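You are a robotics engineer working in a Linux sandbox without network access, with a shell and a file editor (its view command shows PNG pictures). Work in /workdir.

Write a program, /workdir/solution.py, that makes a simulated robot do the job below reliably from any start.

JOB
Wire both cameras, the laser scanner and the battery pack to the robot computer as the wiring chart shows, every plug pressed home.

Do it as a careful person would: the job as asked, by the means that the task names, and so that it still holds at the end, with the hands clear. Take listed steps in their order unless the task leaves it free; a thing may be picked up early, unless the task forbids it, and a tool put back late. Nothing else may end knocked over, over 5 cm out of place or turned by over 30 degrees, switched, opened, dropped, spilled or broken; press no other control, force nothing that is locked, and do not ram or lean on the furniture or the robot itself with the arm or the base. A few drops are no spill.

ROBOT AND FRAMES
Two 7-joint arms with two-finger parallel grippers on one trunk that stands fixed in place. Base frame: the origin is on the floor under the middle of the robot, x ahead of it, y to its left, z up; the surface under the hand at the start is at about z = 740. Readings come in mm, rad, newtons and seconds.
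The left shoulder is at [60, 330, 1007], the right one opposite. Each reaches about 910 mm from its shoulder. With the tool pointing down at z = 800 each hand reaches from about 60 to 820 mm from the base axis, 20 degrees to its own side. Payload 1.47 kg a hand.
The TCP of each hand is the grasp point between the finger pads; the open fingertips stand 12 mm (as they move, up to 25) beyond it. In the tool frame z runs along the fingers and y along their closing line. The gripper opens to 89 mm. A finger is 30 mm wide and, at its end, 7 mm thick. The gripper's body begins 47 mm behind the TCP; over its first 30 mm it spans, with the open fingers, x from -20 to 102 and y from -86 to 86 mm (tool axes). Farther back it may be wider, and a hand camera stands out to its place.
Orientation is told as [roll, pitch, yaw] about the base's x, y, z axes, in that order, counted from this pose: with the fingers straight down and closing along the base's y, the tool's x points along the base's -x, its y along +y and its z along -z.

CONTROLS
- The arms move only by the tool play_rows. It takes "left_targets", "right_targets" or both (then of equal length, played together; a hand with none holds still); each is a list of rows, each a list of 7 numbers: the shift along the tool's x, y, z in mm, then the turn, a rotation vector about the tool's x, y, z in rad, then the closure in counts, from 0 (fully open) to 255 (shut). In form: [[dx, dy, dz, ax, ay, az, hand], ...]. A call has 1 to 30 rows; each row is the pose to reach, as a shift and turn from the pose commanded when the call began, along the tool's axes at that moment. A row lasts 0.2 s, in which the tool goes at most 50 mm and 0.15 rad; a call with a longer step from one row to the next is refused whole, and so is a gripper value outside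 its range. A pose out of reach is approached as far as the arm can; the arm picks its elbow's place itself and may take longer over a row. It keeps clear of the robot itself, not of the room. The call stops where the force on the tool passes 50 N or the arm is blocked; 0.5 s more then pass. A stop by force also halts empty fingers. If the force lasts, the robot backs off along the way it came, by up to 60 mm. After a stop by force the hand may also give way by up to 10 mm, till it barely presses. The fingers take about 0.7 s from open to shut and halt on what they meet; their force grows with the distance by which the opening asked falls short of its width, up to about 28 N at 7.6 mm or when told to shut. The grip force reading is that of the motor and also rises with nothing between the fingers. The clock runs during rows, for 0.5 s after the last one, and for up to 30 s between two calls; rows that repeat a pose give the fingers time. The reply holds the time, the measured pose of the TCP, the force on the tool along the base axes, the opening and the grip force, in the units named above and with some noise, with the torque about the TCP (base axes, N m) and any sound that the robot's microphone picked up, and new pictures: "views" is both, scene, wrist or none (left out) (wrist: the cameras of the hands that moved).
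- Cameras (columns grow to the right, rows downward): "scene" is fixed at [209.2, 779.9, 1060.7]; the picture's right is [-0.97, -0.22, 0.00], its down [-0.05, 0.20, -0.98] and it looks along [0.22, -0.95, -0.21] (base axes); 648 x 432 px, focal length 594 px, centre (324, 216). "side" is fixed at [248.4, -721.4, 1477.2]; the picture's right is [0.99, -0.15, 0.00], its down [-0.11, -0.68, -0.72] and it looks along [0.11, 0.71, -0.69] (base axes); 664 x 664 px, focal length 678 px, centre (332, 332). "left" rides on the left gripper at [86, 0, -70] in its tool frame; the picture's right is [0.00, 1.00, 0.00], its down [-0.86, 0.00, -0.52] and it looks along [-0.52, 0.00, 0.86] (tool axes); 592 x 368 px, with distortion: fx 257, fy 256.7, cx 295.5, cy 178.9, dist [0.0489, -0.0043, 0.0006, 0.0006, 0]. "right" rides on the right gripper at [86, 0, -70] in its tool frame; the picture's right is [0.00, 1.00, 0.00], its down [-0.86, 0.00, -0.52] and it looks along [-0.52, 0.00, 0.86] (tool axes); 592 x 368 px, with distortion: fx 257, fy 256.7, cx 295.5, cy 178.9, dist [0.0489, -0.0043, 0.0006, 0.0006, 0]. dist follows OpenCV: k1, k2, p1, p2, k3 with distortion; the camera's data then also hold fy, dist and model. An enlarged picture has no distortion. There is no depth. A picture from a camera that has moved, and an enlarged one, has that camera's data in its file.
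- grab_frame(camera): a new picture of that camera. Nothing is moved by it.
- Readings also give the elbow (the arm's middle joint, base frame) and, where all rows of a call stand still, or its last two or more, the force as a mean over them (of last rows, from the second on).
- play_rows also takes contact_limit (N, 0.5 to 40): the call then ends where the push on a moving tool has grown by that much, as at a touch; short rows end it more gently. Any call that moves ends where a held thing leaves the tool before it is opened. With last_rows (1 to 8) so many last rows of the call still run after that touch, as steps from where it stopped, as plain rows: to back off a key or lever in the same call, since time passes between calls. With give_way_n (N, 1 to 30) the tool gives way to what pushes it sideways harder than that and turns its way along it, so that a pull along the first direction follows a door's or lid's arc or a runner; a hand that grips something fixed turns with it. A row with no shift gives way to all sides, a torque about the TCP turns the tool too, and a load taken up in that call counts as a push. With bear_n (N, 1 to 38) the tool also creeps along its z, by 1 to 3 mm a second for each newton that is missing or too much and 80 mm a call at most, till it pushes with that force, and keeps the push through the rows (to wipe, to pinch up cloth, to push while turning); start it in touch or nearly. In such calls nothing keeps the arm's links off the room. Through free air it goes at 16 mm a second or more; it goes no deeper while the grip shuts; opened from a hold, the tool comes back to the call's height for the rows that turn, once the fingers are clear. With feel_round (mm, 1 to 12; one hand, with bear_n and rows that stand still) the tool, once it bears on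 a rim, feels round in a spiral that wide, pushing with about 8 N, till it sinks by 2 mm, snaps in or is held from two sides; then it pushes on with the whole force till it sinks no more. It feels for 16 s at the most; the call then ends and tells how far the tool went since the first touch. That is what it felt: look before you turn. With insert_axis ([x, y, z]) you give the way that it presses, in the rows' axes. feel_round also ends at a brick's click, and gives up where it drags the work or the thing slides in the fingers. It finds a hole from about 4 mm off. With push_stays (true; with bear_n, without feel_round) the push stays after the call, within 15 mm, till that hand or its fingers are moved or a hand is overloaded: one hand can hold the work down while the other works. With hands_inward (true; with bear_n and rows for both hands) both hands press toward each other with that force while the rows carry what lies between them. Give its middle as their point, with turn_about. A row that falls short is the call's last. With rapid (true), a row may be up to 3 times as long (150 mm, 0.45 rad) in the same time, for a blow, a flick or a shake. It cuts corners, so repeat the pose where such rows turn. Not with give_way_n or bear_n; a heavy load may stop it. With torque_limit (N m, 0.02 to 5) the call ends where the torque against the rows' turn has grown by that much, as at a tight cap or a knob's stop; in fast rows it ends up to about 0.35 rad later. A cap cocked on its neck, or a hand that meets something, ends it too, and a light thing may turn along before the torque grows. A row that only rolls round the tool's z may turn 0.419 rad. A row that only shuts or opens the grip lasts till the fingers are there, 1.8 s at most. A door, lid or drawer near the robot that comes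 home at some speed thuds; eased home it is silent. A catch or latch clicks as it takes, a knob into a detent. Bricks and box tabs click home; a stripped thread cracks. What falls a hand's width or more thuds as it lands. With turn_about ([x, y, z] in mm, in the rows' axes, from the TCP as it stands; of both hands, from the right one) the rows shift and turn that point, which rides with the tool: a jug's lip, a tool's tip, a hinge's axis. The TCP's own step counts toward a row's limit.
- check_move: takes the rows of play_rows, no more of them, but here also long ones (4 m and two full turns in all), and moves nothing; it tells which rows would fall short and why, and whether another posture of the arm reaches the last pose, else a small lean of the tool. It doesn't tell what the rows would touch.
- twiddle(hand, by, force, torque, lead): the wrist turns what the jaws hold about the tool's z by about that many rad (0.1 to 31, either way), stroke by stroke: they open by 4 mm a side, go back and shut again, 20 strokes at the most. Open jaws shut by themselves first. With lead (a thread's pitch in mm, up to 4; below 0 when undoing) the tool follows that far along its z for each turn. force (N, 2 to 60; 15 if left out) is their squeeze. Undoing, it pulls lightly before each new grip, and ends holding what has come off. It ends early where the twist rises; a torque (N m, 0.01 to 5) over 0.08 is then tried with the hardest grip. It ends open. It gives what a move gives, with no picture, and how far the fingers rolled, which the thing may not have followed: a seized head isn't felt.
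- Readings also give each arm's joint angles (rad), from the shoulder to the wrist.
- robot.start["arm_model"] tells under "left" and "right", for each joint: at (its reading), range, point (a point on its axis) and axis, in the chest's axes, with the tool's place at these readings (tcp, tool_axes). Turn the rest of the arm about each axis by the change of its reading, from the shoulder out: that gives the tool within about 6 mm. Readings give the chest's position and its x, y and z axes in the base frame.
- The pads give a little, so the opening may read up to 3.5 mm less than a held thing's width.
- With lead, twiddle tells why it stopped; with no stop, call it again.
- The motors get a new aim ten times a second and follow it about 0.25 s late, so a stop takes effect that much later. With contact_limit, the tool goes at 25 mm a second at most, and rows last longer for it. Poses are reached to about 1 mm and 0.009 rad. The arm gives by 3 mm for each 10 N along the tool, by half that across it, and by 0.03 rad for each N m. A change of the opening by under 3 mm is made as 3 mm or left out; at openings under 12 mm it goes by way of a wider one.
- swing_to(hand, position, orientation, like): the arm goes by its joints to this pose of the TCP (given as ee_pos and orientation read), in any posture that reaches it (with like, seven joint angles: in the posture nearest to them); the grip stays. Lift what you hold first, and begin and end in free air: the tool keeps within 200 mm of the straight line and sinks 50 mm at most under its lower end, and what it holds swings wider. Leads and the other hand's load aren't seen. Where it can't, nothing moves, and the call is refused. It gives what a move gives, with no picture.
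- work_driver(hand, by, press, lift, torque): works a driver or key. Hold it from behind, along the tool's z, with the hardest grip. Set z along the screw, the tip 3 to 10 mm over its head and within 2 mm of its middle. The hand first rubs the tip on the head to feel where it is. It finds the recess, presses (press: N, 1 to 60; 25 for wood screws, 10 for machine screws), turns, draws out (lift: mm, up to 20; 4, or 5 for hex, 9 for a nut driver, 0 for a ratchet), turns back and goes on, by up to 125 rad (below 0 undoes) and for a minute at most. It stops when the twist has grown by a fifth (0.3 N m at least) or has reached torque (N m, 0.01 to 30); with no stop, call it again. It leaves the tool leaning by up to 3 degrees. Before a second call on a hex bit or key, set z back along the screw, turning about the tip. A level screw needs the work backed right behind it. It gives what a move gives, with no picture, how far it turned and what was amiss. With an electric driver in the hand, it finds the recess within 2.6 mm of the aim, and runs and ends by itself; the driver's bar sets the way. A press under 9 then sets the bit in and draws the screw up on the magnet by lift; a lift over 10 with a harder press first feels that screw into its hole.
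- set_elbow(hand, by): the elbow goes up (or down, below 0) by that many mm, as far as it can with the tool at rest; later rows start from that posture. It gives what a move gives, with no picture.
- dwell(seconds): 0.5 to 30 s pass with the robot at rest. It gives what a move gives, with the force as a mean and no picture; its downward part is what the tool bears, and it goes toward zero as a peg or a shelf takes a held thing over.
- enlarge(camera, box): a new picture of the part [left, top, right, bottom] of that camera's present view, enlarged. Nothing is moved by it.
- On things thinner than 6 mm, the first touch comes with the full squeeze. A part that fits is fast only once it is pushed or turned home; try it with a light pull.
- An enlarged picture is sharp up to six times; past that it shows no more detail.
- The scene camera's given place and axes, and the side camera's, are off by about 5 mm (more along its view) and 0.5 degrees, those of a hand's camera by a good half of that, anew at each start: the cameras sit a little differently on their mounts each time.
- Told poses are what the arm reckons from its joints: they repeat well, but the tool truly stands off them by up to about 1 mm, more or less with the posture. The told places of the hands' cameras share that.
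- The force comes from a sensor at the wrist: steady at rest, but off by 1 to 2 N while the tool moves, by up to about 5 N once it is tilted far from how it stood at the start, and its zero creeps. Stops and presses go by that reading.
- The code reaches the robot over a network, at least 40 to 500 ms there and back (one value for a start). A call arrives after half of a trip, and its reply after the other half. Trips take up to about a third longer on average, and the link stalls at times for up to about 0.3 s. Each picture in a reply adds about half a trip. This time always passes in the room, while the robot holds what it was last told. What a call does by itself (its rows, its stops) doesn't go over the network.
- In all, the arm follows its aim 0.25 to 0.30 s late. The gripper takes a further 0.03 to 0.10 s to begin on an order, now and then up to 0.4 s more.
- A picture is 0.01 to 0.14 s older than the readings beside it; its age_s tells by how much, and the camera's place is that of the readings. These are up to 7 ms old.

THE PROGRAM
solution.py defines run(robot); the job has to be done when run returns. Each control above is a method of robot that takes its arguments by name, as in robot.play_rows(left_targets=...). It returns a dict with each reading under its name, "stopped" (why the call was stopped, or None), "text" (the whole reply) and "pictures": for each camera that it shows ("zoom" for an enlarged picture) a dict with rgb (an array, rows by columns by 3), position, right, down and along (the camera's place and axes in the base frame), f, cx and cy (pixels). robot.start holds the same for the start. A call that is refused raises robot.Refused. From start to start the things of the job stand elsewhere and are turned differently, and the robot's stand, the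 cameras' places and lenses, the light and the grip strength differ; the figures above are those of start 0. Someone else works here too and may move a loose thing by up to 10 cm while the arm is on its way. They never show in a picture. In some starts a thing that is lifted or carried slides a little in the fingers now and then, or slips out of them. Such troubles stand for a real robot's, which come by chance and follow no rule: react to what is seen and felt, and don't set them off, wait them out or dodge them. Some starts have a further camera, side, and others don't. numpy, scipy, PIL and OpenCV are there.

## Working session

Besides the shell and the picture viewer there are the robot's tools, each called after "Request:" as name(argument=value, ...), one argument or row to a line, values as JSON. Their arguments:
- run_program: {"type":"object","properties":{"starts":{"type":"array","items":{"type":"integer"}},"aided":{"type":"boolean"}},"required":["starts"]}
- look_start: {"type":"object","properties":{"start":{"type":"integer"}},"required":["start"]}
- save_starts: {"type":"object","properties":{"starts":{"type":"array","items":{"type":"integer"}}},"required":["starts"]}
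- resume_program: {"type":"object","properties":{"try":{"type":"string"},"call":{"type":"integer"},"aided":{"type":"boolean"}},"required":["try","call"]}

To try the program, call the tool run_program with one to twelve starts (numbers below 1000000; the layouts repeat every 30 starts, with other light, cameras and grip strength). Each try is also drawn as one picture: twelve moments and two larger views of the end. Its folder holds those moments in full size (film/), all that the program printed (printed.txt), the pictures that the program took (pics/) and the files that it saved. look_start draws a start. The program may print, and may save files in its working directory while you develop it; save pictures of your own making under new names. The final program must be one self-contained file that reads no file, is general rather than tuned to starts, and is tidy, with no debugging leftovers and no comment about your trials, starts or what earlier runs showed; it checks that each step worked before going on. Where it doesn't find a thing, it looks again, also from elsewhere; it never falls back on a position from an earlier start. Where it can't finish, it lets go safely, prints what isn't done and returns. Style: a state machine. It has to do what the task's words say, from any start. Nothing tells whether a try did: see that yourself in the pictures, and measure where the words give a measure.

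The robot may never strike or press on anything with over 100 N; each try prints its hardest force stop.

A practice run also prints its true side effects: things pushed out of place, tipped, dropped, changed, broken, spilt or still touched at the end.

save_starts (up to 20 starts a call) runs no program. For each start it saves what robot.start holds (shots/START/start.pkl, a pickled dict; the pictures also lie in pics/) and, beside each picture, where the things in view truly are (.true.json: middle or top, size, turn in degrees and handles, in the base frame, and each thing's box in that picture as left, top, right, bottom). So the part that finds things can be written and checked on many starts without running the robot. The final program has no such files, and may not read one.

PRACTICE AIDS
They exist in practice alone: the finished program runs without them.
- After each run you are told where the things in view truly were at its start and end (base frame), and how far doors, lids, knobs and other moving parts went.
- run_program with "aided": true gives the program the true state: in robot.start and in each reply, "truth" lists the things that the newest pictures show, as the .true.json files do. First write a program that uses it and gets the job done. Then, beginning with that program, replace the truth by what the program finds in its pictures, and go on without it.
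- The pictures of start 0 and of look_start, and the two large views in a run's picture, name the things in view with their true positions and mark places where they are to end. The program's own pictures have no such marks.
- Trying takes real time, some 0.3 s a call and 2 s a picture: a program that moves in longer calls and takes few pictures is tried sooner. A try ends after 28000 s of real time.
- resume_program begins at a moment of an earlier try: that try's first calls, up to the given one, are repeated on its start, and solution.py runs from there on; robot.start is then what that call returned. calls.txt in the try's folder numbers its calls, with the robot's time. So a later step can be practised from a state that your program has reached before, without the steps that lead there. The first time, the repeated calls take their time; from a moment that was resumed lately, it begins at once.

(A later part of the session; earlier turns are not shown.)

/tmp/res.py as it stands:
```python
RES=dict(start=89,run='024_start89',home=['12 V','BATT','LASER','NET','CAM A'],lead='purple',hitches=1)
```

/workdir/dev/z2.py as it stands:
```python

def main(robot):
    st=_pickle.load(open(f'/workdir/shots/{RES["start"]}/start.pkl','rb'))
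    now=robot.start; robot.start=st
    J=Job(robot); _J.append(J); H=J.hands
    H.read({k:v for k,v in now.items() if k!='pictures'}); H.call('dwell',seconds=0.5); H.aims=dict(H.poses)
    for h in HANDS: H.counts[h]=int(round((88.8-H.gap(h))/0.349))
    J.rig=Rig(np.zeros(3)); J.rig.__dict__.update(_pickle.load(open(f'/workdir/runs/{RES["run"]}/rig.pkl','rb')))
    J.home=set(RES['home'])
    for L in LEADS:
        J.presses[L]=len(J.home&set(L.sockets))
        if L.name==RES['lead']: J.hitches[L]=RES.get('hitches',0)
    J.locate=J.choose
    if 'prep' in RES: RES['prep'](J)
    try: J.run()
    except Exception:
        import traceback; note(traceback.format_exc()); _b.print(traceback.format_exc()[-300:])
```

View /workdir/runs/046_start216/film.png

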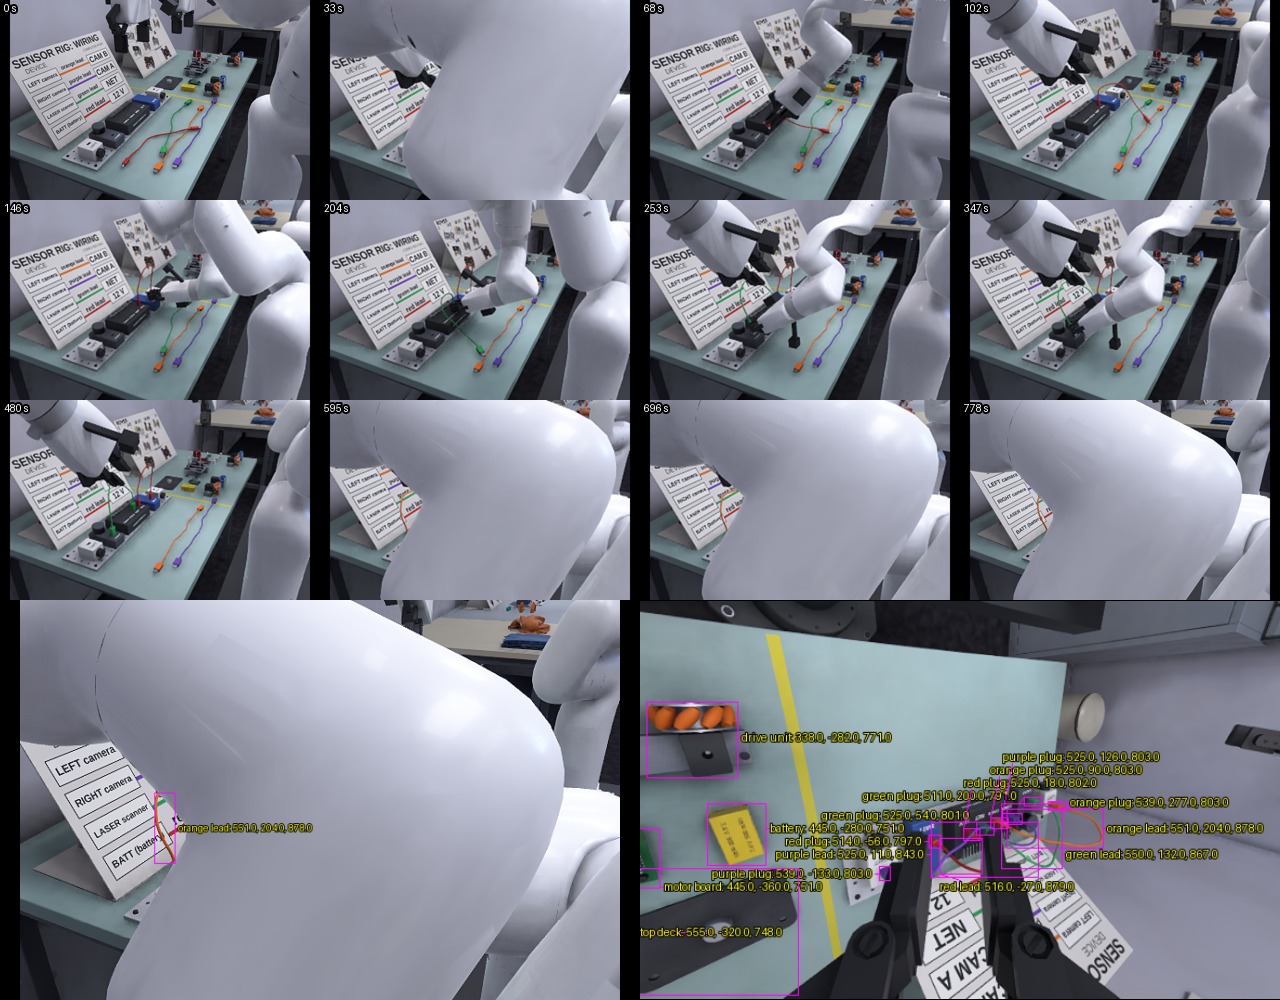

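View /workdir/runs/046_start213/film.png

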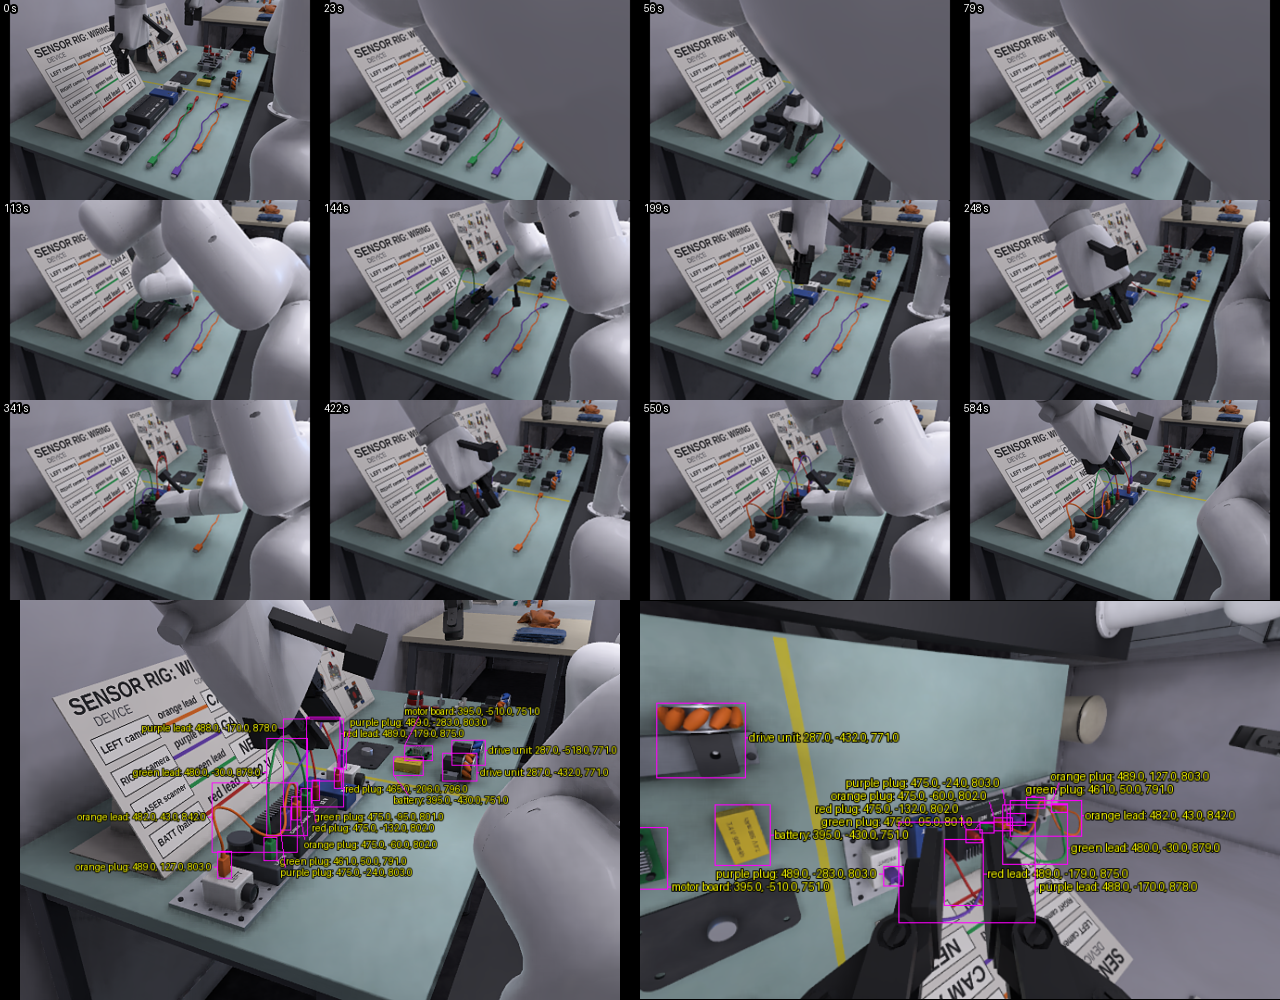

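```bash
cd /workdir && ls runs/046_start213 && ls runs/046_start213/pics | wc -l && head -5 runs/046_start213/calls.txt && cat dev/x10.py | head -80
```

```text
calls.txt
film
film.png
pics
printed.txt
solution.py
252
1 2.5 s play_rows
2 4.0 s swing_to
3 5.6 s swing_to
4 6.9 s play_rows
5 8.6 s swing_to

_last={}; _flag=[None]
def _seat_log(h,r,t,control,**k):
    if not _J or not _J[0].rig: return
    J=_J[0]
    for th in r.get('truth') or []:
        if th['name'].endswith(' plug'):
            for name in SOCKETS:
                s=J.rig.socket(name); c=np.array(th['centre'])
                L=[l for l in LEADS if name in l.sockets][0]
                if np.hypot(*(c-s)[:2])<5 and 5<c[2]-s[2]<20 and th['name'].startswith(L.name):
                    z=SOCKETS[name][0][2]; foot=z-L.depth; top=z+2*L.half[0]+10
                    v=(c[2]-(foot+top)/2,th['foot_top_z'][0]-foot,th['foot_top_z'][1]-top,th.get('tilt'))
                    if _last.get(name)!=v or (_flag[0] and J.task and J.task.socket==name):
                        note(f'#{h.ncall} SEAT',name,'%.2f %.1f %.1f tilt %s'%v,c[:2],_flag[0] or '',J.task and J.task.socket)
                    _last[name]=v
_wrap(Hands,'call',_seat_log)
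_rel=Job.release
def release(s):
    _flag[0]='pressed F%s'%s.hands.load(s.task.hand)[0]; s.hands.call('grab_frame',camera=s.task.hand); _flag[0]='rel'
    try: return _rel(s)
    finally: _flag[0]=None
Job.release=release
def _after_rows(h,r,t,hand,*a,**k):
    if _flag[0]:
        _flag[0]='rel F%s gap %s'%(h.load(hand)[0],h.gap(hand)); h.call('grab_frame',camera=hand)
_wrap(Hands,'rows',_after_rows)
```

Request:
run_program(
  starts=[225,226,227,228,229,230,231,232,233,234,235,236],
)

```text
start 225: the program ran to its end; ended at 561 s after 446 calls; force stops 0; side effects: none; picture: runs/047_start225/film.png
truly, at the start (base frame, mm): green lead middle [329.0, -126.0, 745.0]; green plug middle [386.0, 29.0, 746.0], turned -24.0 degrees; green plug middle [320.0, -290.0, 746.0], turned 12.0 degrees; red lead middle [427.0, -145.0, 743.0]; red plug middle [429.0, 1.0, 746.0], turned -1.0 degrees; red plug middle [423.0, -291.0, 746.0], turned -1.0 degrees; orange lead middle [346.0, -45.0, 743.0]; orange plug middle [348.0, 140.0, 745.0], turned -9.0 degrees; orange plug middle [358.0, -230.0, 745.0], turned 1.0 degrees; purple lead middle [293.0, -139.0, 743.0]; purple plug middle [308.0, 66.0, 745.0], turned -4.0 degrees; purple plug middle [278.0, -344.0, 745.0], turned -4.0 degrees; battery middle [445.0, -430.0, 751.0], turned -86.0 degrees; drive unit middle [337.0, -432.0, 771.0], turned -90.0 degrees; top deck middle [555.0, -470.0, 748.0], turned -88.0 degrees; motor board middle [445.0, -510.0, 751.0], turned -93.0 degrees
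truly, at the end (base frame, mm): green lead middle [529.0, -32.0, 879.0]; green plug middle [511.0, 50.0, 791.0], turned 91.0 degrees; green plug middle [525.0, -96.0, 801.0], turned -88.0 degrees; red lead middle [531.0, -177.0, 878.0]; red plug middle [525.0, -132.0, 802.0], turned 61.0 degrees; red plug middle [515.0, -206.0, 796.0], turned -119.0 degrees; orange lead middle [538.0, 29.0, 892.0]; orange plug middle [539.0, 127.0, 803.0], turned 91.0 degrees; orange plug middle [525.0, -60.0, 803.0], turned -90.0 degrees; purple lead middle [538.0, -155.0, 891.0]; purple plug middle [525.0, -24.0, 803.0], turned 89.0 degrees; purple plug middle [539.0, -283.0, 803.0], turned -91.0 degrees; drive unit middle [337.0, -432.0, 771.0], turned -90.0 degrees; battery middle [445.0, -430.0, 751.0], turned -86.0 degrees; drive unit middle [337.0, -518.0, 771.0], turned -90.0 degrees; motor board middle [445.0, -510.0, 751.0], turned -93.0 degrees
take: the green plug is not seen in the hand
All eight plugs are home.

start 226: the program ran to its end; ended at 514 s after 387 calls; force stops 0; side effects: none; picture: runs/047_start226/film.png
truly, at the start (base frame, mm): green lead middle [409.0, 87.0, 743.0]; green plug middle [387.0, 253.0, 746.0], turned 7.0 degrees; green plug middle [430.0, -79.0, 746.0], turned 7.0 degrees; red lead middle [489.0, 36.0, 743.0]; red plug middle [505.0, 181.0, 746.0], turned -7.0 degrees; red plug middle [472.0, -108.0, 746.0], turned -7.0 degrees; orange lead middle [414.0, -68.0, 743.0]; orange plug middle [380.0, 115.0, 745.0], turned 10.0 degrees; orange plug middle [447.0, -250.0, 745.0], turned 10.0 degrees; purple lead middle [327.0, 26.0, 743.0]; purple plug middle [313.0, 231.0, 745.0], turned 4.0 degrees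; purple plug middle [342.0, -179.0, 745.0], turned 4.0 degrees; drive unit middle [388.0, -332.0, 771.0], turned -90.0 degrees; battery middle [495.0, -330.0, 751.0], turned -86.0 degrees; drive unit middle [388.0, -418.0, 771.0], turned -90.0 degrees; motor board middle [495.0, -410.0, 751.0], turned -93.0 degrees
truly, at the end (base frame, mm): green lead middle [578.0, 68.0, 879.0]; green plug middle [561.0, 150.0, 791.0], turned 90.0 degrees; green plug middle [575.0, 4.0, 801.0], turned -91.0 degrees; red lead middle [566.0, -72.0, 877.0]; red plug middle [565.0, -106.0, 796.0], turned 94.0 degrees; red plug middle [575.0, -32.0, 802.0], turned -90.0 degrees; orange lead middle [584.0, 144.0, 890.0]; orange plug middle [589.0, 227.0, 803.0], turned 89.0 degrees; orange plug middle [575.0, 40.0, 803.0], turned -89.0 degrees; purple lead middle [587.0, -63.0, 886.0]; purple plug middle [575.0, 76.0, 803.0], turned 90.0 degrees; purple plug middle [589.0, -183.0, 803.0], turned -90.0 degrees; drive unit middle [388.0, -332.0, 771.0], turned -90.0 degrees; battery middle [495.0, -330.0, 751.0], turned -86.0 degrees; drive unit middle [388.0, -418.0, 771.0], turned -90.0 degrees; motor board middle [495.0, -410.0, 751.0], turned -93.0 degrees
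All eight plugs are home.

start 227: the program ran to its end; ended at 482 s after 397 calls; force stops 0; side effects: none; picture: runs/047_start227/film.png
truly, at the start (base frame, mm): green lead middle [439.0, 34.0, 744.0]; green plug middle [428.0, 201.0, 746.0], turned 3.0 degrees; green plug middle [449.0, -133.0, 746.0], turned 3.0 degrees; red lead middle [442.0, 166.0, 743.0]; red plug middle [470.0, 309.0, 746.0], turned -11.0 degrees; red plug middle [414.0, 23.0, 746.0], turned -10.0 degrees; orange lead middle [391.0, 137.0, 743.0]; orange plug middle [386.0, 323.0, 745.0], turned 1.0 degrees; orange plug middle [396.0, -48.0, 745.0], turned 1.0 degrees; purple lead middle [350.0, 146.0, 743.0]; purple plug middle [351.0, 352.0, 745.0], turned 0.0 degrees; purple plug middle [350.0, -59.0, 745.0], turned 0.0 degrees; drive unit middle [387.0, -232.0, 771.0], turned -90.0 degrees; battery middle [495.0, -230.0, 751.0], turned -86.0 degrees; drive unit middle [387.0, -318.0, 771.0], turned -90.0 degrees; motor board middle [495.0, -310.0, 751.0], turned -93.0 degrees
truly, at the end (base frame, mm): green lead middle [587.0, 179.0, 878.0]; green plug middle [561.0, 250.0, 791.0], turned 89.0 degrees; green plug middle [575.0, 104.0, 801.0], turned -92.0 degrees; red lead middle [568.0, 22.0, 877.0]; red plug middle [565.0, -6.0, 796.0], turned 125.0 degrees; red plug middle [575.0, 67.0, 802.0], turned -93.0 degrees; orange lead middle [563.0, 258.0, 838.0]; orange plug middle [589.0, 327.0, 803.0], turned 88.0 degrees; orange plug middle [575.0, 140.0, 803.0], turned -89.0 degrees; purple lead middle [600.0, 37.0, 883.0]; purple plug middle [575.0, 176.0, 802.0], turned 88.0 degrees; purple plug middle [588.0, -83.0, 803.0], turned -90.0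 degrees; drive unit middle [387.0, -232.0, 771.0], turned -90.0 degrees; battery middle [495.0, -230.0, 751.0], turned -86.0 degrees; drive unit middle [387.0, -318.0, 771.0], turned -90.0 degrees; motor board middle [495.0, -310.0, 751.0], turned -93.0 degrees
All eight plugs are home.

start 228: the program ran to its end; ended at 614 s after 379 calls; force stops 0; side effects: none; picture: runs/047_start228/film.png
truly, at the start (base frame, mm): green lead middle [339.0, -66.0, 743.0]; green plug middle [358.0, 101.0, 746.0], turned -6.0 degrees; green plug middle [321.0, -232.0, 746.0], turned -6.0 degrees; red lead middle [389.0, 52.0, 743.0]; red plug middle [390.0, 198.0, 746.0], turned -1.0 degrees; red plug middle [385.0, -93.0, 746.0], turned -1.0 degrees; orange lead middle [290.0, -11.0, 743.0]; orange plug middle [294.0, 175.0, 745.0], turned -1.0 degrees; orange plug middle [285.0, -196.0, 745.0], turned -1.0 degrees; purple lead middle [258.0, 45.0, 743.0]; purple plug middle [266.0, 250.0, 745.0], turned -2.0 degrees; purple plug middle [250.0, -160.0, 745.0], turned -2.0 degrees; light switch middle [887.0, 350.0, 1150.0], turned to 7.0 degrees (shut -7.0, open 7.0); drive unit middle [288.0, -332.0, 771.0], turned -90.0 degrees; battery middle [395.0, -330.0, 751.0], turned -86.0 degrees; wiring chart middle [713.0, -74.0, 873.0], turned -88.0 degrees
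truly, at the end (base frame, mm): green lead middle [485.0, 73.0, 878.0]; green plug middle [461.0, 150.0, 791.0], turned 91.0 degrees; green plug middle [474.0, 4.0, 801.0], turned -90.0 degrees; red lead middle [480.0, -83.0, 873.0]; red plug middle [466.0, -106.0, 796.0], turned 96.0 degrees; red plug middle [475.0, -32.0, 802.0], turned -121.0 degrees; orange lead middle [497.0, 133.0, 890.0]; orange plug middle [489.0, 227.0, 802.0], turned 90.0 degrees; orange plug middle [475.0, 40.0, 803.0], turned -89.0 degrees; purple lead middle [490.0, -64.0, 885.0]; purple plug middle [475.0, 76.0, 803.0], turned 91.0 degrees; purple plug middle [488.0, -183.0, 803.0], turned -89.0 degrees; drive unit middle [288.0, -332.0, 771.0], turned -90.0 degrees; battery middle [395.0, -330.0, 751.0], turned -86.0 degrees; drive unit middle [288.0, -418.0, 771.0], turned -90.0 degrees; motor board middle [395.0, -410.0, 751.0], turned -93.0 degrees
truly, parts that move: light switch turns from -7 (shut) to 7 (open) degrees: 7 at the start, 7 to 7 on the way, 7 at the end
All eight plugs are home.

start 229: the program ran to its end; ended at 499 s after 399 calls; force stops 0; side effects: none; picture: runs/047_start229/film.png
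truly, at the start (base frame, mm): green lead middle [401.0, -10.0, 745.0]; green plug middle [417.0, 156.0, 746.0], turned -5.0 degrees; green plug middle [409.0, -177.0, 746.0], turned 14.0 degrees; red lead middle [475.0, 16.0, 743.0]; red plug middle [490.0, 161.0, 746.0], turned -6.0 degrees; red plug middle [458.0, -129.0, 746.0], turned -6.0 degrees; orange lead middle [415.0, -113.0, 743.0]; orange plug middle [394.0, 70.0, 745.0], turned -6.0 degrees; orange plug middle [451.0, -295.0, 745.0], turned 8.0 degrees; purple lead middle [358.0, -82.0, 743.0]; purple plug middle [355.0, 123.0, 745.0], turned 1.0 degrees; purple plug middle [361.0, -288.0, 745.0], turned 1.0 degrees; drive unit middle [388.0, -382.0, 771.0], turned -90.0 degrees; battery middle [495.0, -380.0, 751.0], turned -86.0 degrees; drive unit middle [388.0, -468.0, 771.0], turned -90.0 degrees; motor board middle [495.0, -460.0, 751.0], turned -93.0 degrees
truly, at the end (base frame, mm): green lead middle [590.0, 33.0, 875.0]; green plug middle [561.0, 100.0, 791.0], turned 90.0 degrees; green plug middle [575.0, -46.0, 801.0], turned -90.0 degrees; red lead middle [578.0, -132.0, 874.0]; red plug middle [564.0, -155.0, 797.0], turned 60.0 degrees; red plug middle [575.0, -82.0, 802.0], turned -92.0 degrees; orange lead middle [593.0, 97.0, 886.0]; orange plug middle [589.0, 177.0, 803.0], turned 91.0 degrees; orange plug middle [575.0, -10.0, 803.0], turned -91.0 degrees; purple lead middle [607.0, -100.0, 881.0]; purple plug middle [575.0, 26.0, 803.0], turned 89.0 degrees; purple plug middle [589.0, -233.0, 803.0], turned -88.0 degrees; drive unit middle [388.0, -382.0, 771.0], turned -90.0 degrees; battery middle [495.0, -380.0, 751.0], turned -86.0 degrees; drive unit middle [388.0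, -468.0, 771.0], turned -90.0 degrees; motor board middle [495.0, -460.0, 751.0], turned -93.0 degrees
All eight plugs are home.

start 230: the program ran to its end; ended at 501 s after 392 calls; force stops 0; side effects: none; picture: runs/047_start230/film.png
truly, at the start (base frame, mm): green lead middle [417.0, 32.0, 743.0]; green plug middle [391.0, 197.0, 746.0], turned 9.0 degrees; green plug middle [443.0, -134.0, 746.0], turned 9.0 degrees; red lead middle [498.0, -10.0, 743.0]; red plug middle [502.0, 136.0, 746.0], turned -2.0 degrees; red plug middle [494.0, -156.0, 746.0], turned -2.0 degrees; orange lead middle [401.0, -84.0, 743.0]; orange plug middle [353.0, 94.0, 745.0], turned 19.0 degrees; orange plug middle [427.0, -268.0, 745.0], turned 4.0 degrees; purple lead middle [324.0, -82.0, 743.0]; purple plug middle [315.0, 124.0, 745.0], turned 3.0 degrees; purple plug middle [333.0, -287.0, 745.0], turned 3.0 degrees; drive unit middle [388.0, -382.0, 771.0], turned -90.0 degrees; battery middle [495.0, -380.0, 751.0], turned -86.0 degrees; drive unit middle [388.0, -468.0, 771.0], turned -90.0 degrees; motor board middle [495.0, -460.0, 751.0], turned -93.0 degrees
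truly, at the end (base frame, mm): green lead middle [590.0, 22.0, 875.0]; green plug middle [561.0, 100.0, 791.0], turned 90.0 degrees; green plug middle [575.0, -46.0, 801.0], turned -90.0 degrees; red lead middle [577.0, -130.0, 875.0]; red plug middle [565.0, -155.0, 796.0], turned 83.0 degrees; red plug middle [575.0, -82.0, 802.0], turned -88.0 degrees; orange lead middle [591.0, 96.0, 889.0]; orange plug middle [589.0, 177.0, 803.0], turned 89.0 degrees; orange plug middle [575.0, -10.0, 803.0], turned -90.0 degrees; purple lead middle [605.0, -97.0, 881.0]; purple plug middle [575.0, 26.0, 803.0], turned 91.0 degrees; purple plug middle [589.0, -233.0, 803.0], turned -92.0 degrees; drive unit middle [388.0, -382.0, 771.0], turned -90.0 degrees; battery middle [495.0, -380.0, 751.0], turned -86.0 degrees; drive unit middle [388.0, -468.0, 771.0], turned -90.0 degrees; motor board middle [495.0, -460.0, 751.0], turned -93.0 degrees
All eight plugs are home.

start 231: the program ran to its end; ended at 947 s after 630 calls; force stops 0; side effects: none; picture: runs/047_start231/film.png
truly, at the start (base frame, mm): green lead middle [328.0, 110.0, 743.0]; green plug middle [322.0, 277.0, 746.0], turned 0.0 degrees; green plug middle [338.0, -57.0, 746.0], turned 5.0 degrees; red lead middle [399.0, 67.0, 743.0]; red plug middle [389.0, 212.0, 746.0], turned 3.0 degrees; red plug middle [407.0, -79.0, 746.0], turned 4.0 degrees; orange lead middle [316.0, 1.0, 743.0]; orange plug middle [289.0, 185.0, 745.0], turned 8.0 degrees; orange plug middle [342.0, -183.0, 745.0], turned 8.0 degrees; purple lead middle [261.0, -12.0, 743.0]; purple plug middle [228.0, 191.0, 745.0], turned 9.0 degrees; purple plug middle [294.0, -215.0, 745.0], turned 9.0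 degrees; wiring chart middle [754.0, 8.0, 873.0], turned -89.0 degrees; battery middle [395.0, -280.0, 751.0], turned -86.0 degrees; drive unit middle [288.0, -282.0, 771.0], turned -90.0 degrees; top deck middle [505.0, -320.0, 748.0], turned -88.0 degrees
truly, at the end (base frame, mm): green lead middle [483.0, 121.0, 878.0]; green plug middle [461.0, 200.0, 791.0], turned 92.0 degrees; green plug middle [475.0, 54.0, 801.0], turned -90.0 degrees; red lead middle [478.0, -24.0, 821.0]; red plug middle [476.0, 18.0, 803.0], turned 78.0 degrees; red plug middle [465.0, -56.0, 796.0], turned -114.0 degrees; orange lead middle [489.0, 197.0, 888.0]; orange plug middle [489.0, 277.0, 803.0], turned 88.0 degrees; orange plug middle [475.0, 90.0, 803.0], turned -89.0 degrees; purple lead middle [483.0, -1.0, 838.0]; purple plug middle [475.0, 126.0, 803.0], turned 89.0 degrees; purple plug middle [489.0, -133.0, 803.0], turned -90.0 degrees; drive unit middle [288.0, -282.0, 771.0], turned -90.0 degrees; battery middle [395.0, -280.0, 751.0], turned -86.0 degrees; drive unit middle [288.0, -368.0, 771.0], turned -90.0 degrees; motor board middle [395.0, -360.0, 751.0], turned -93.0 degrees
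release: the right hand ended 11 mm short (None)
inspect: the plug in 12 V is not home
All eight plugs are home.

start 232: the program ran to its end; ended at 506 s after 389 calls; force stops 0; side effects: none; picture: runs/047_start232/film.png
truly, at the start (base frame, mm): green lead middle [487.0, 56.0, 743.0]; green plug middle [469.0, 223.0, 746.0], turned 6.0 degrees; green plug middle [504.0, -111.0, 746.0], turned 6.0 degrees; red lead middle [553.0, -86.0, 743.0]; red plug middle [546.0, 59.0, 746.0], turned 3.0 degrees; red plug middle [559.0, -232.0, 746.0], turned 3.0 degrees; orange lead middle [420.0, -63.0, 743.0]; orange plug middle [432.0, 122.0, 745.0], turned -4.0 degrees; orange plug middle [408.0, -248.0, 745.0], turned -4.0 degrees; purple lead middle [373.0, 47.0, 743.0]; purple plug middle [375.0, 253.0, 745.0], turned 0.0 degrees; purple plug middle [371.0, -158.0, 745.0], turned 0.0 degrees; drive unit middle [438.0, -332.0, 771.0], turned -90.0 degrees; battery middle [545.0, -330.0, 751.0], turned -86.0 degrees; drive unit middle [438.0, -418.0, 771.0], turned -90.0 degrees; motor board middle [545.0, -410.0, 751.0], turned -93.0 degrees
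truly, at the end (base frame, mm): green lead middle [632.0, 82.0, 880.0]; green plug middle [611.0, 150.0, 791.0], turned 92.0 degrees; green plug middle [625.0, 4.0, 801.0], turned -90.0 degrees; red lead middle [634.0, -60.0, 876.0]; red plug middle [625.0, -32.0, 802.0], turned 88.0 degrees; red plug middle [615.0, -106.0, 796.0], turned -124.0 degrees; orange lead middle [636.0, 144.0, 890.0]; orange plug middle [639.0, 227.0, 803.0], turned 89.0 degrees; orange plug middle [625.0, 40.0, 803.0], turned -90.0 degrees; purple lead middle [638.0, -63.0, 886.0]; purple plug middle [625.0, 76.0, 803.0], turned 89.0 degrees; purple plug middle [639.0, -183.0, 803.0], turned -87.0 degrees; drive unit middle [438.0, -332.0, 771.0], turned -90.0 degrees; battery middle [545.0, -330.0, 751.0], turned -86.0 degrees; drive unit middle [438.0, -418.0, 771.0], turned -90.0 degrees; motor board middle [545.0, -410.0, 751.0], turned -93.0 degrees
All eight plugs are home.

start 233: the program ran to its end; ended at 654 s after 677 calls; force stops 0; side effects: none; picture: runs/047_start233/film.png
truly, at the start (base frame, mm): green lead middle [461.0, -69.0, 743.0]; green plug middle [456.0, 98.0, 746.0], turned 2.0 degrees; green plug middle [467.0, -236.0, 746.0], turned 2.0 degrees; red lead middle [544.0, 92.0, 743.0]; red plug middle [533.0, 237.0, 746.0], turned 4.0 degrees; red plug middle [553.0, -53.0, 746.0], turned 4.0 degrees; orange lead middle [428.0, 28.0, 743.0]; orange plug middle [433.0, 213.0, 745.0], turned -2.0 degrees; orange plug middle [422.0, -158.0, 745.0], turned -2.0 degrees; purple lead middle [370.0, 48.0, 743.0]; purple plug middle [367.0, 254.0, 745.0], turned 1.0 degrees; purple plug middle [372.0, -157.0, 745.0], turned 1.0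 degrees; drive unit middle [438.0, -332.0, 771.0], turned -90.0 degrees; battery middle [545.0, -330.0, 751.0], turned -86.0 degrees; drive unit middle [438.0, -418.0, 771.0], turned -90.0 degrees; motor board middle [545.0, -410.0, 751.0], turned -93.0 degrees
truly, at the end (base frame, mm): green lead middle [632.0, 68.0, 878.0]; green plug middle [611.0, 150.0, 790.0], turned 90.0 degrees; green plug middle [625.0, 4.0, 801.0], turned -90.0 degrees; red lead middle [607.0, -61.0, 876.0]; red plug middle [614.0, -105.0, 797.0], turned 127.0 degrees; red plug middle [625.0, -32.0, 802.0], turned -91.0 degrees; orange lead middle [643.0, 132.0, 891.0]; orange plug middle [639.0, 228.0, 803.0], turned 88.0 degrees; orange plug middle [625.0, 40.0, 802.0], turned -91.0 degrees; purple lead middle [641.0, -62.0, 886.0]; purple plug middle [625.0, 76.0, 803.0], turned 89.0 degrees; purple plug middle [639.0, -183.0, 802.0], turned -90.0 degrees; drive unit middle [438.0, -332.0, 771.0], turned -90.0 degrees; battery middle [545.0, -330.0, 751.0], turned -86.0 degrees; motor board middle [545.0, -410.0, 751.0], turned -93.0 degrees; top deck middle [655.0, -370.0, 748.0], turned -88.0 degrees
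inspect: the plug in BATT is not home
inspect: the plug in RIGHT is not home
All eight plugs are home.

start 234: the program ran to its end; ended at 588 s after 432 calls; force stops 0; side effects: none; picture: runs/047_start234/film.png
truly, at the start (base frame, mm): green lead middle [331.0, -64.0, 743.0]; green plug middle [324.0, 100.0, 746.0], turned -7.0 degrees; green plug middle [342.0, -229.0, 746.0], turned -4.0 degrees; red lead middle [375.0, -136.0, 744.0]; red plug middle [329.0, 1.0, 746.0], turned 25.0 degrees; red plug middle [399.0, -279.0, 746.0], turned 8.0 degrees; orange lead middle [335.0, -86.0, 744.0]; orange plug middle [381.0, 93.0, 745.0], turned -8.0 degrees; orange plug middle [289.0, -265.0, 745.0], turned -9.0 degrees; purple lead middle [249.0, -125.0, 743.0]; purple plug middle [233.0, 80.0, 745.0], turned 5.0 degrees; purple plug middle [266.0, -330.0, 745.0], turned 5.0 degrees; battery middle [395.0, -430.0, 751.0], turned -86.0 degrees; drive unit middle [288.0, -432.0, 771.0], turned -90.0 degrees; top deck middle [505.0, -470.0, 748.0], turned -88.0 degrees; motor board middle [395.0, -510.0, 751.0], turned -93.0 degrees
truly, at the end (base frame, mm): green lead middle [475.0, -19.0, 881.0]; green plug middle [461.0, 50.0, 791.0], turned 91.0 degrees; green plug middle [475.0, -96.0, 801.0], turned -89.0 degrees; red lead middle [479.0, -175.0, 879.0]; red plug middle [475.0, -132.0, 802.0], turned 60.0 degrees; red plug middle [465.0, -206.0, 796.0], turned -39.0 degrees; orange lead middle [502.0, 25.0, 885.0]; orange plug middle [488.0, 128.0, 803.0], turned 89.0 degrees; orange plug middle [475.0, -60.0, 803.0], turned -91.0 degrees; purple lead middle [487.0, -163.0, 888.0]; purple plug middle [475.0, -24.0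, 803.0], turned 89.0 degrees; purple plug middle [489.0, -283.0, 802.0], turned -90.0 degrees; drive unit middle [288.0, -432.0, 771.0], turned -90.0 degrees; battery middle [395.0, -430.0, 751.0], turned -86.0 degrees; drive unit middle [288.0, -518.0, 771.0], turned -90.0 degrees; motor board middle [395.0, -510.0, 751.0], turned -93.0 degrees
All eight plugs are home.

start 235: the program ran to its end; ended at 1464 s after 1227 calls; force stops 0; side effects: none; picture: runs/047_start235/film.png
truly, at the start (base frame, mm): green lead middle [332.0, 100.0, 743.0]; green plug middle [330.0, 267.0, 746.0], turned 1.0 degrees; green plug middle [335.0, -68.0, 746.0], turned 1.0 degrees; red lead middle [384.0, 54.0, 743.0]; red plug middle [394.0, 200.0, 746.0], turned -5.0 degrees; red plug middle [371.0, -91.0, 746.0], turned -4.0 degrees; orange lead middle [284.0, 60.0, 743.0]; orange plug middle [273.0, 245.0, 745.0], turned 3.0 degrees; orange plug middle [293.0, -125.0, 745.0], turned 3.0 degrees; purple lead middle [213.0, -22.0, 743.0]; purple plug middle [214.0, 184.0, 745.0], turned 0.0 degrees; purple plug middle [213.0, -227.0, 745.0], turned 0.0 degrees; drive unit middle [288.0, -282.0, 771.0], turned -90.0 degrees; battery middle [395.0, -280.0, 751.0], turned -86.0 degrees; wiring chart middle [683.0, 4.0, 873.0], turned -87.0 degrees; drive unit middle [288.0, -368.0, 771.0], turned -90.0 degrees
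truly, at the end (base frame, mm): green lead middle [478.0, 107.0, 869.0]; green plug middle [461.0, 200.0, 791.0], turned 90.0 degrees; green plug middle [475.0, 54.0, 801.0], turned -91.0 degrees; red lead middle [477.0, -22.0, 876.0]; red plug middle [465.0, -55.0, 796.0], turned 62.0 degrees; red plug middle [475.0, 18.0, 802.0], turned -91.0 degrees; orange lead middle [399.0, 213.0, 792.0]; orange plug middle [489.0, 276.0, 803.0], turned 90.0 degrees; orange plug middle [274.0, 239.0, 752.0], turned -69.0 degrees; purple lead middle [477.0, 17.0, 879.0]; purple plug middle [474.0, 126.0, 803.0], turned 90.0 degrees; purple plug middle [489.0, -131.0, 803.0], turned -90.0 degrees; drive unit middle [288.0, -282.0, 771.0], turned -90.0 degrees; battery middle [395.0, -280.0, 751.0], turned -86.0 degrees; drive unit middle [288.0, -368.0, 771.0], turned -90.0 degrees; motor board middle [395.0, -360.0, 751.0], turned -93.0 degrees
fetch: the fingers did not shut on the orange lead
inspect: the plug in LEFT is not home
approach: the orange plug is no longer where it was
approach: the orange plug is no longer where it was
approach: the orange plug is no longer where it was
inspect: the plug in RIGHT is not home
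align: the fingers have too little of the orange plug
align: the orange plug is not seen in the hand
approach: there is no room to take the orange plug from here
approach: there is no room to take the orange plug from here
approach: there is no room to take the orange plug from here
approach: the right hand ended 80 mm short (None)
approach: the right hand ended 25 mm short (None)
approach: the right hand ended 27 mm short (None)
approach: the right hand ended 27 mm short (None)
inspect: the plug in LEFT is not home
Not done: no plug is home in LEFT, CAM B

start 236: the program ran to its end; ended at 687 s after 419 calls; force stops 0; side effects: none; picture: runs/047_start236/film.png
truly, at the start (base frame, mm): green lead middle [397.0, -76.0, 743.0]; green plug middle [377.0, 91.0, 746.0], turned 8.0 degrees; green plug middle [424.0, -241.0, 746.0], turned 13.0 degrees; red lead middle [427.0, 0.0, 743.0]; red plug middle [428.0, 146.0, 746.0], turned -1.0 degrees; red plug middle [427.0, -145.0, 746.0], turned 2.0 degrees; orange lead middle [336.0, -65.0, 743.0]; orange plug middle [328.0, 120.0, 745.0], turned 2.0 degrees; orange plug middle [343.0, -250.0, 745.0], turned 2.0 degrees; purple lead middle [293.0, -13.0, 743.0]; purple plug middle [297.0, 193.0, 745.0], turned -1.0 degrees; purple plug middle [289.0, -218.0, 745.0], turned -1.0 degrees; drive unit middle [338.0, -382.0, 771.0], turned -90.0 degrees; battery middle [445.0, -380.0, 751.0], turned -86.0 degrees; drive unit middle [338.0, -468.0, 771.0], turned -90.0 degrees; motor board middle [445.0, -460.0, 751.0], turned -93.0 degrees
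truly, at the end (base frame, mm): green lead middle [528.0, 30.0, 881.0]; green plug middle [511.0, 100.0, 791.0], turned 89.0 degrees; green plug middle [525.0, -46.0, 801.0], turned -90.0 degrees; red lead middle [508.0, -115.0, 870.0]; red plug middle [515.0, -156.0, 796.0], turned 147.0 degrees; red plug middle [525.0, -82.0, 803.0], turned -88.0 degrees; orange lead middle [525.0, 91.0, 831.0]; orange plug middle [539.0, 177.0, 803.0], turned 90.0 degrees; orange plug middle [525.0, -10.0, 803.0], turned -89.0 degrees; purple lead middle [514.0, -116.0, 867.0]; purple plug middle [525.0, 26.0, 803.0], turned 89.0 degrees; purple plug middle [539.0, -233.0, 803.0], turned -90.0 degrees; drive unit middle [338.0, -382.0, 771.0], turned -90.0 degrees; battery middle [445.0, -380.0, 751.0], turned -86.0 degrees; drive unit middle [338.0, -468.0, 771.0], turned -90.0 degrees; motor board middle [445.0, -460.0, 751.0], turned -93.0 degrees
All eight plugs are home.
```

View /workdir/runs/047_start235/film.png

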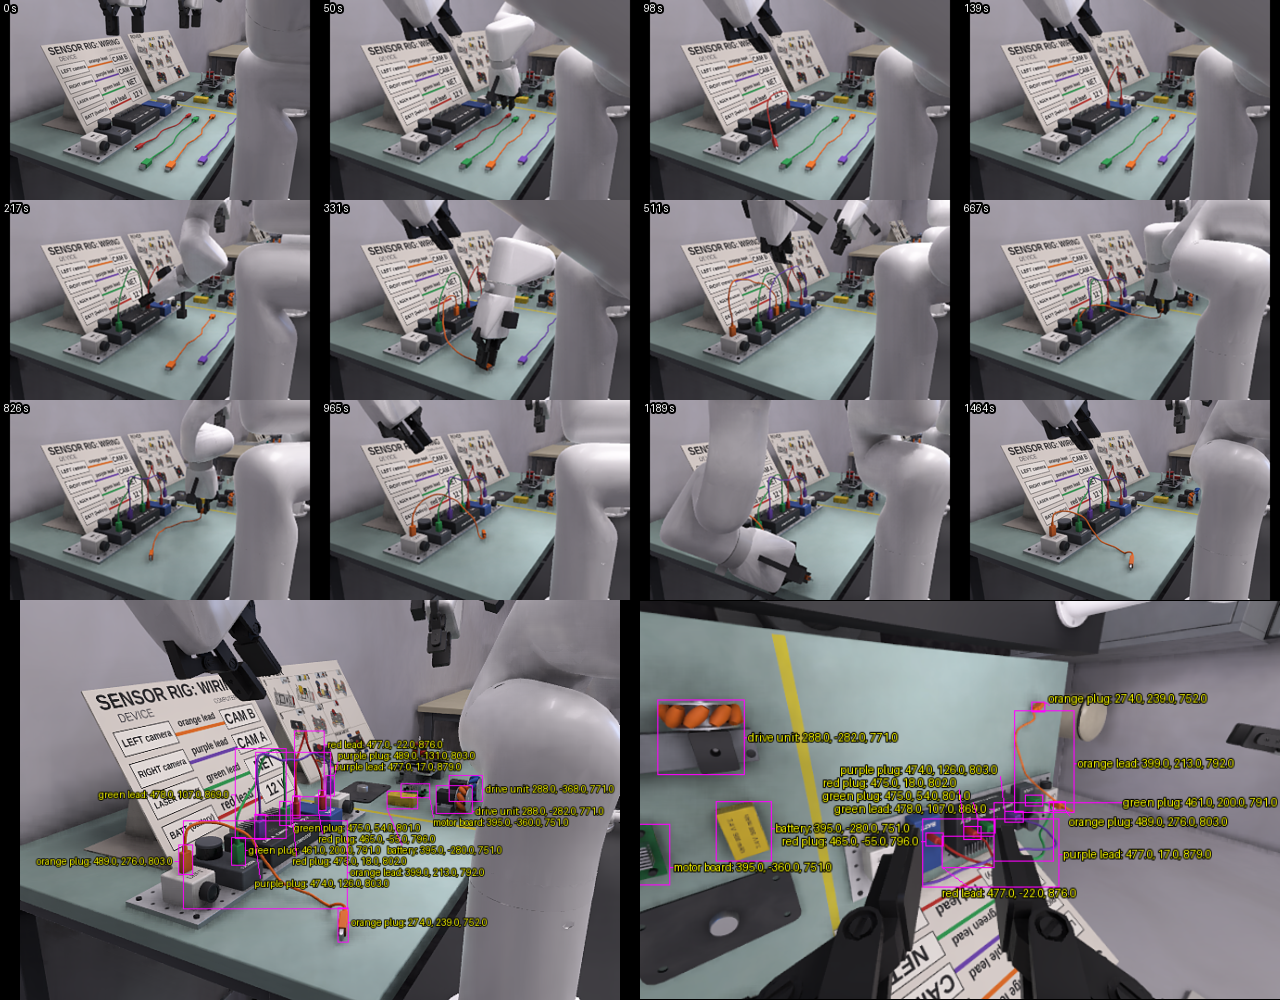

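```bash
cd /workdir && ls runs/047_start235/pics | grep png | wc -l && ls runs/047_start235/pics | grep png | tr '\n' ' ' | cut -c1-1500; echo; cat dev/mont.py; ls runs/047_start235/film; cat dev/mk.sh dev/show.sh dev/res.sh; nproc
```

```text
428
000_left.png 000_right.png 000_scene.png 000_side.png 006_zoom.png 008_zoom.png 015_zoom.png 017_zoom.png 028_zoom.png 029_zoom.png 034_zoom.png 036_zoom.png 037_zoom.png 038_zoom.png 039_zoom.png 040_zoom.png 048_zoom.png 054_zoom.png 063_zoom.png 065_zoom.png 087_zoom.png 089_zoom.png 090_zoom.png 091_zoom.png 098_zoom.png 1003_zoom.png 1004_zoom.png 1005_zoom.png 1006_zoom.png 1014_zoom.png 1020_zoom.png 1022_zoom.png 1023_zoom.png 1024_zoom.png 1031_zoom.png 1032_zoom.png 1033_zoom.png 1034_zoom.png 104_zoom.png 1056_zoom.png 1057_zoom.png 1058_zoom.png 1059_zoom.png 1066_zoom.png 1067_zoom.png 1068_zoom.png 1069_zoom.png 107_zoom.png 1083_zoom.png 1089_zoom.png 1091_zoom.png 1092_zoom.png 1093_zoom.png 109_zoom.png 1102_zoom.png 1103_zoom.png 1104_zoom.png 1105_zoom.png 1119_zoom.png 1126_zoom.png 1128_zoom.png 1129_zoom.png 1130_zoom.png 1137_zoom.png 1138_zoom.png 1139_zoom.png 1140_zoom.png 1162_zoom.png 1163_zoom.png 1164_zoom.png 1165_zoom.png 1180_zoom.png 1182_zoom.png 1183_zoom.png 1184_zoom.png 1196_zoom.png 1198_zoom.png 1199_zoom.png 1200_zoom.png 1213_zoom.png 1215_zoom.png 1216_zoom.png 1217_zoom.png 1234_zoom.png 1235_zoom.png 1236_zoom.png 1237_zoom.png 1238_zoom.png 1239_zoom.png 1240_zoom.png 1241_zoom.png 1242_zoom.png 1243_zoom.png 1244_zoom.png 1245_zoom.png 1246_zoom.png 1247_zoom.png 1248_zoom.png 1249_zoom.png 1253_zoom.png 1254_zoom.png 1255_zoom.png 1256_zoom.png 1257_zoom.png 1258_zoom.png 1259_zoom.png 1260_zoom.png 1261_zoom.png 1262_zoom.png 

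import sys, cv2, numpy as np
def mont(ims, cols, scale=1.0, labels=None):
    ims=[cv2.resize(i,None,fx=scale,fy=scale,interpolation=cv2.INTER_AREA if scale<1 else cv2.INTER_CUBIC) if scale!=1 else i.copy() for i in ims]
    h=max(i.shape[0] for i in ims); w=max(i.shape[1] for i in ims)
    rows=(len(ims)+cols-1)//cols
    out=np.zeros((rows*h,cols*w,3),np.uint8)
    for k,i in enumerate(ims):
        if i.ndim==2: i=cv2.cvtColor(i,cv2.COLOR_GRAY2BGR)
        if labels: cv2.putText(i,str(labels[k]),(4,16),0,0.55,(0,255,255),2)
        out[k//cols*h:k//cols*h+i.shape[0],k%cols*w:k%cols*w+i.shape[1]]=i
    return out
if __name__=='__main__':
    out,cols,scale=sys.argv[1],int(sys.argv[2]),float(sys.argv[3])
    fs=sys.argv[4:]
    cv2.imwrite(out,mont([cv2.imread(f) for f in fs],cols,scale,['/'.join(f.split('/')[-3:]).replace('/pics','').replace('.png','') for f in fs]))
00_0s.png
01_50s.png
02_98s.png
03_139s.png
04_217s.png
05_331s.png
06_511s.png
07_667s.png
08_826s.png
09_965s.png
10_1189s.png
11_1464s.png
#!/bin/bash
cd /workdir; ./dev/build.sh dev/lib.py; ./dev/build.sh solution.py dev/dbg.py "$@" dev/guard.py; python dev/undef.py dev/lib.py; python dev/undef.py solution.py
#!/bin/bash
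# show.sh run starts...
r=$1; shift
for s in "$@"; do echo "=== $s"; grep -v '^    #' /workdir/runs/${r}_start$s/log.txt | grep -v '^ held\|^ close\|^ sockets\|^/workdir\|^ entry' | sed 's/ cpu.*//; s/ p\[[^]]*\] lean.*//; s/  */ /g; s/\[ /[/g; s/ \]/]/g' | sed '/^ plug/s/ true-est\[[^]]*\]//; /^ standing/s/ true-est\[[^]]*\]//; s/ back_out / MISS /; s/ release SNAP/ SNAP/' | cut -c1-160; done
#!/bin/bash
# res.sh 'dict(...)'
cd /workdir; echo "RES=$1" > /tmp/res.py; ./dev/mk.sh dev/z2.py /tmp/res.py
2
```

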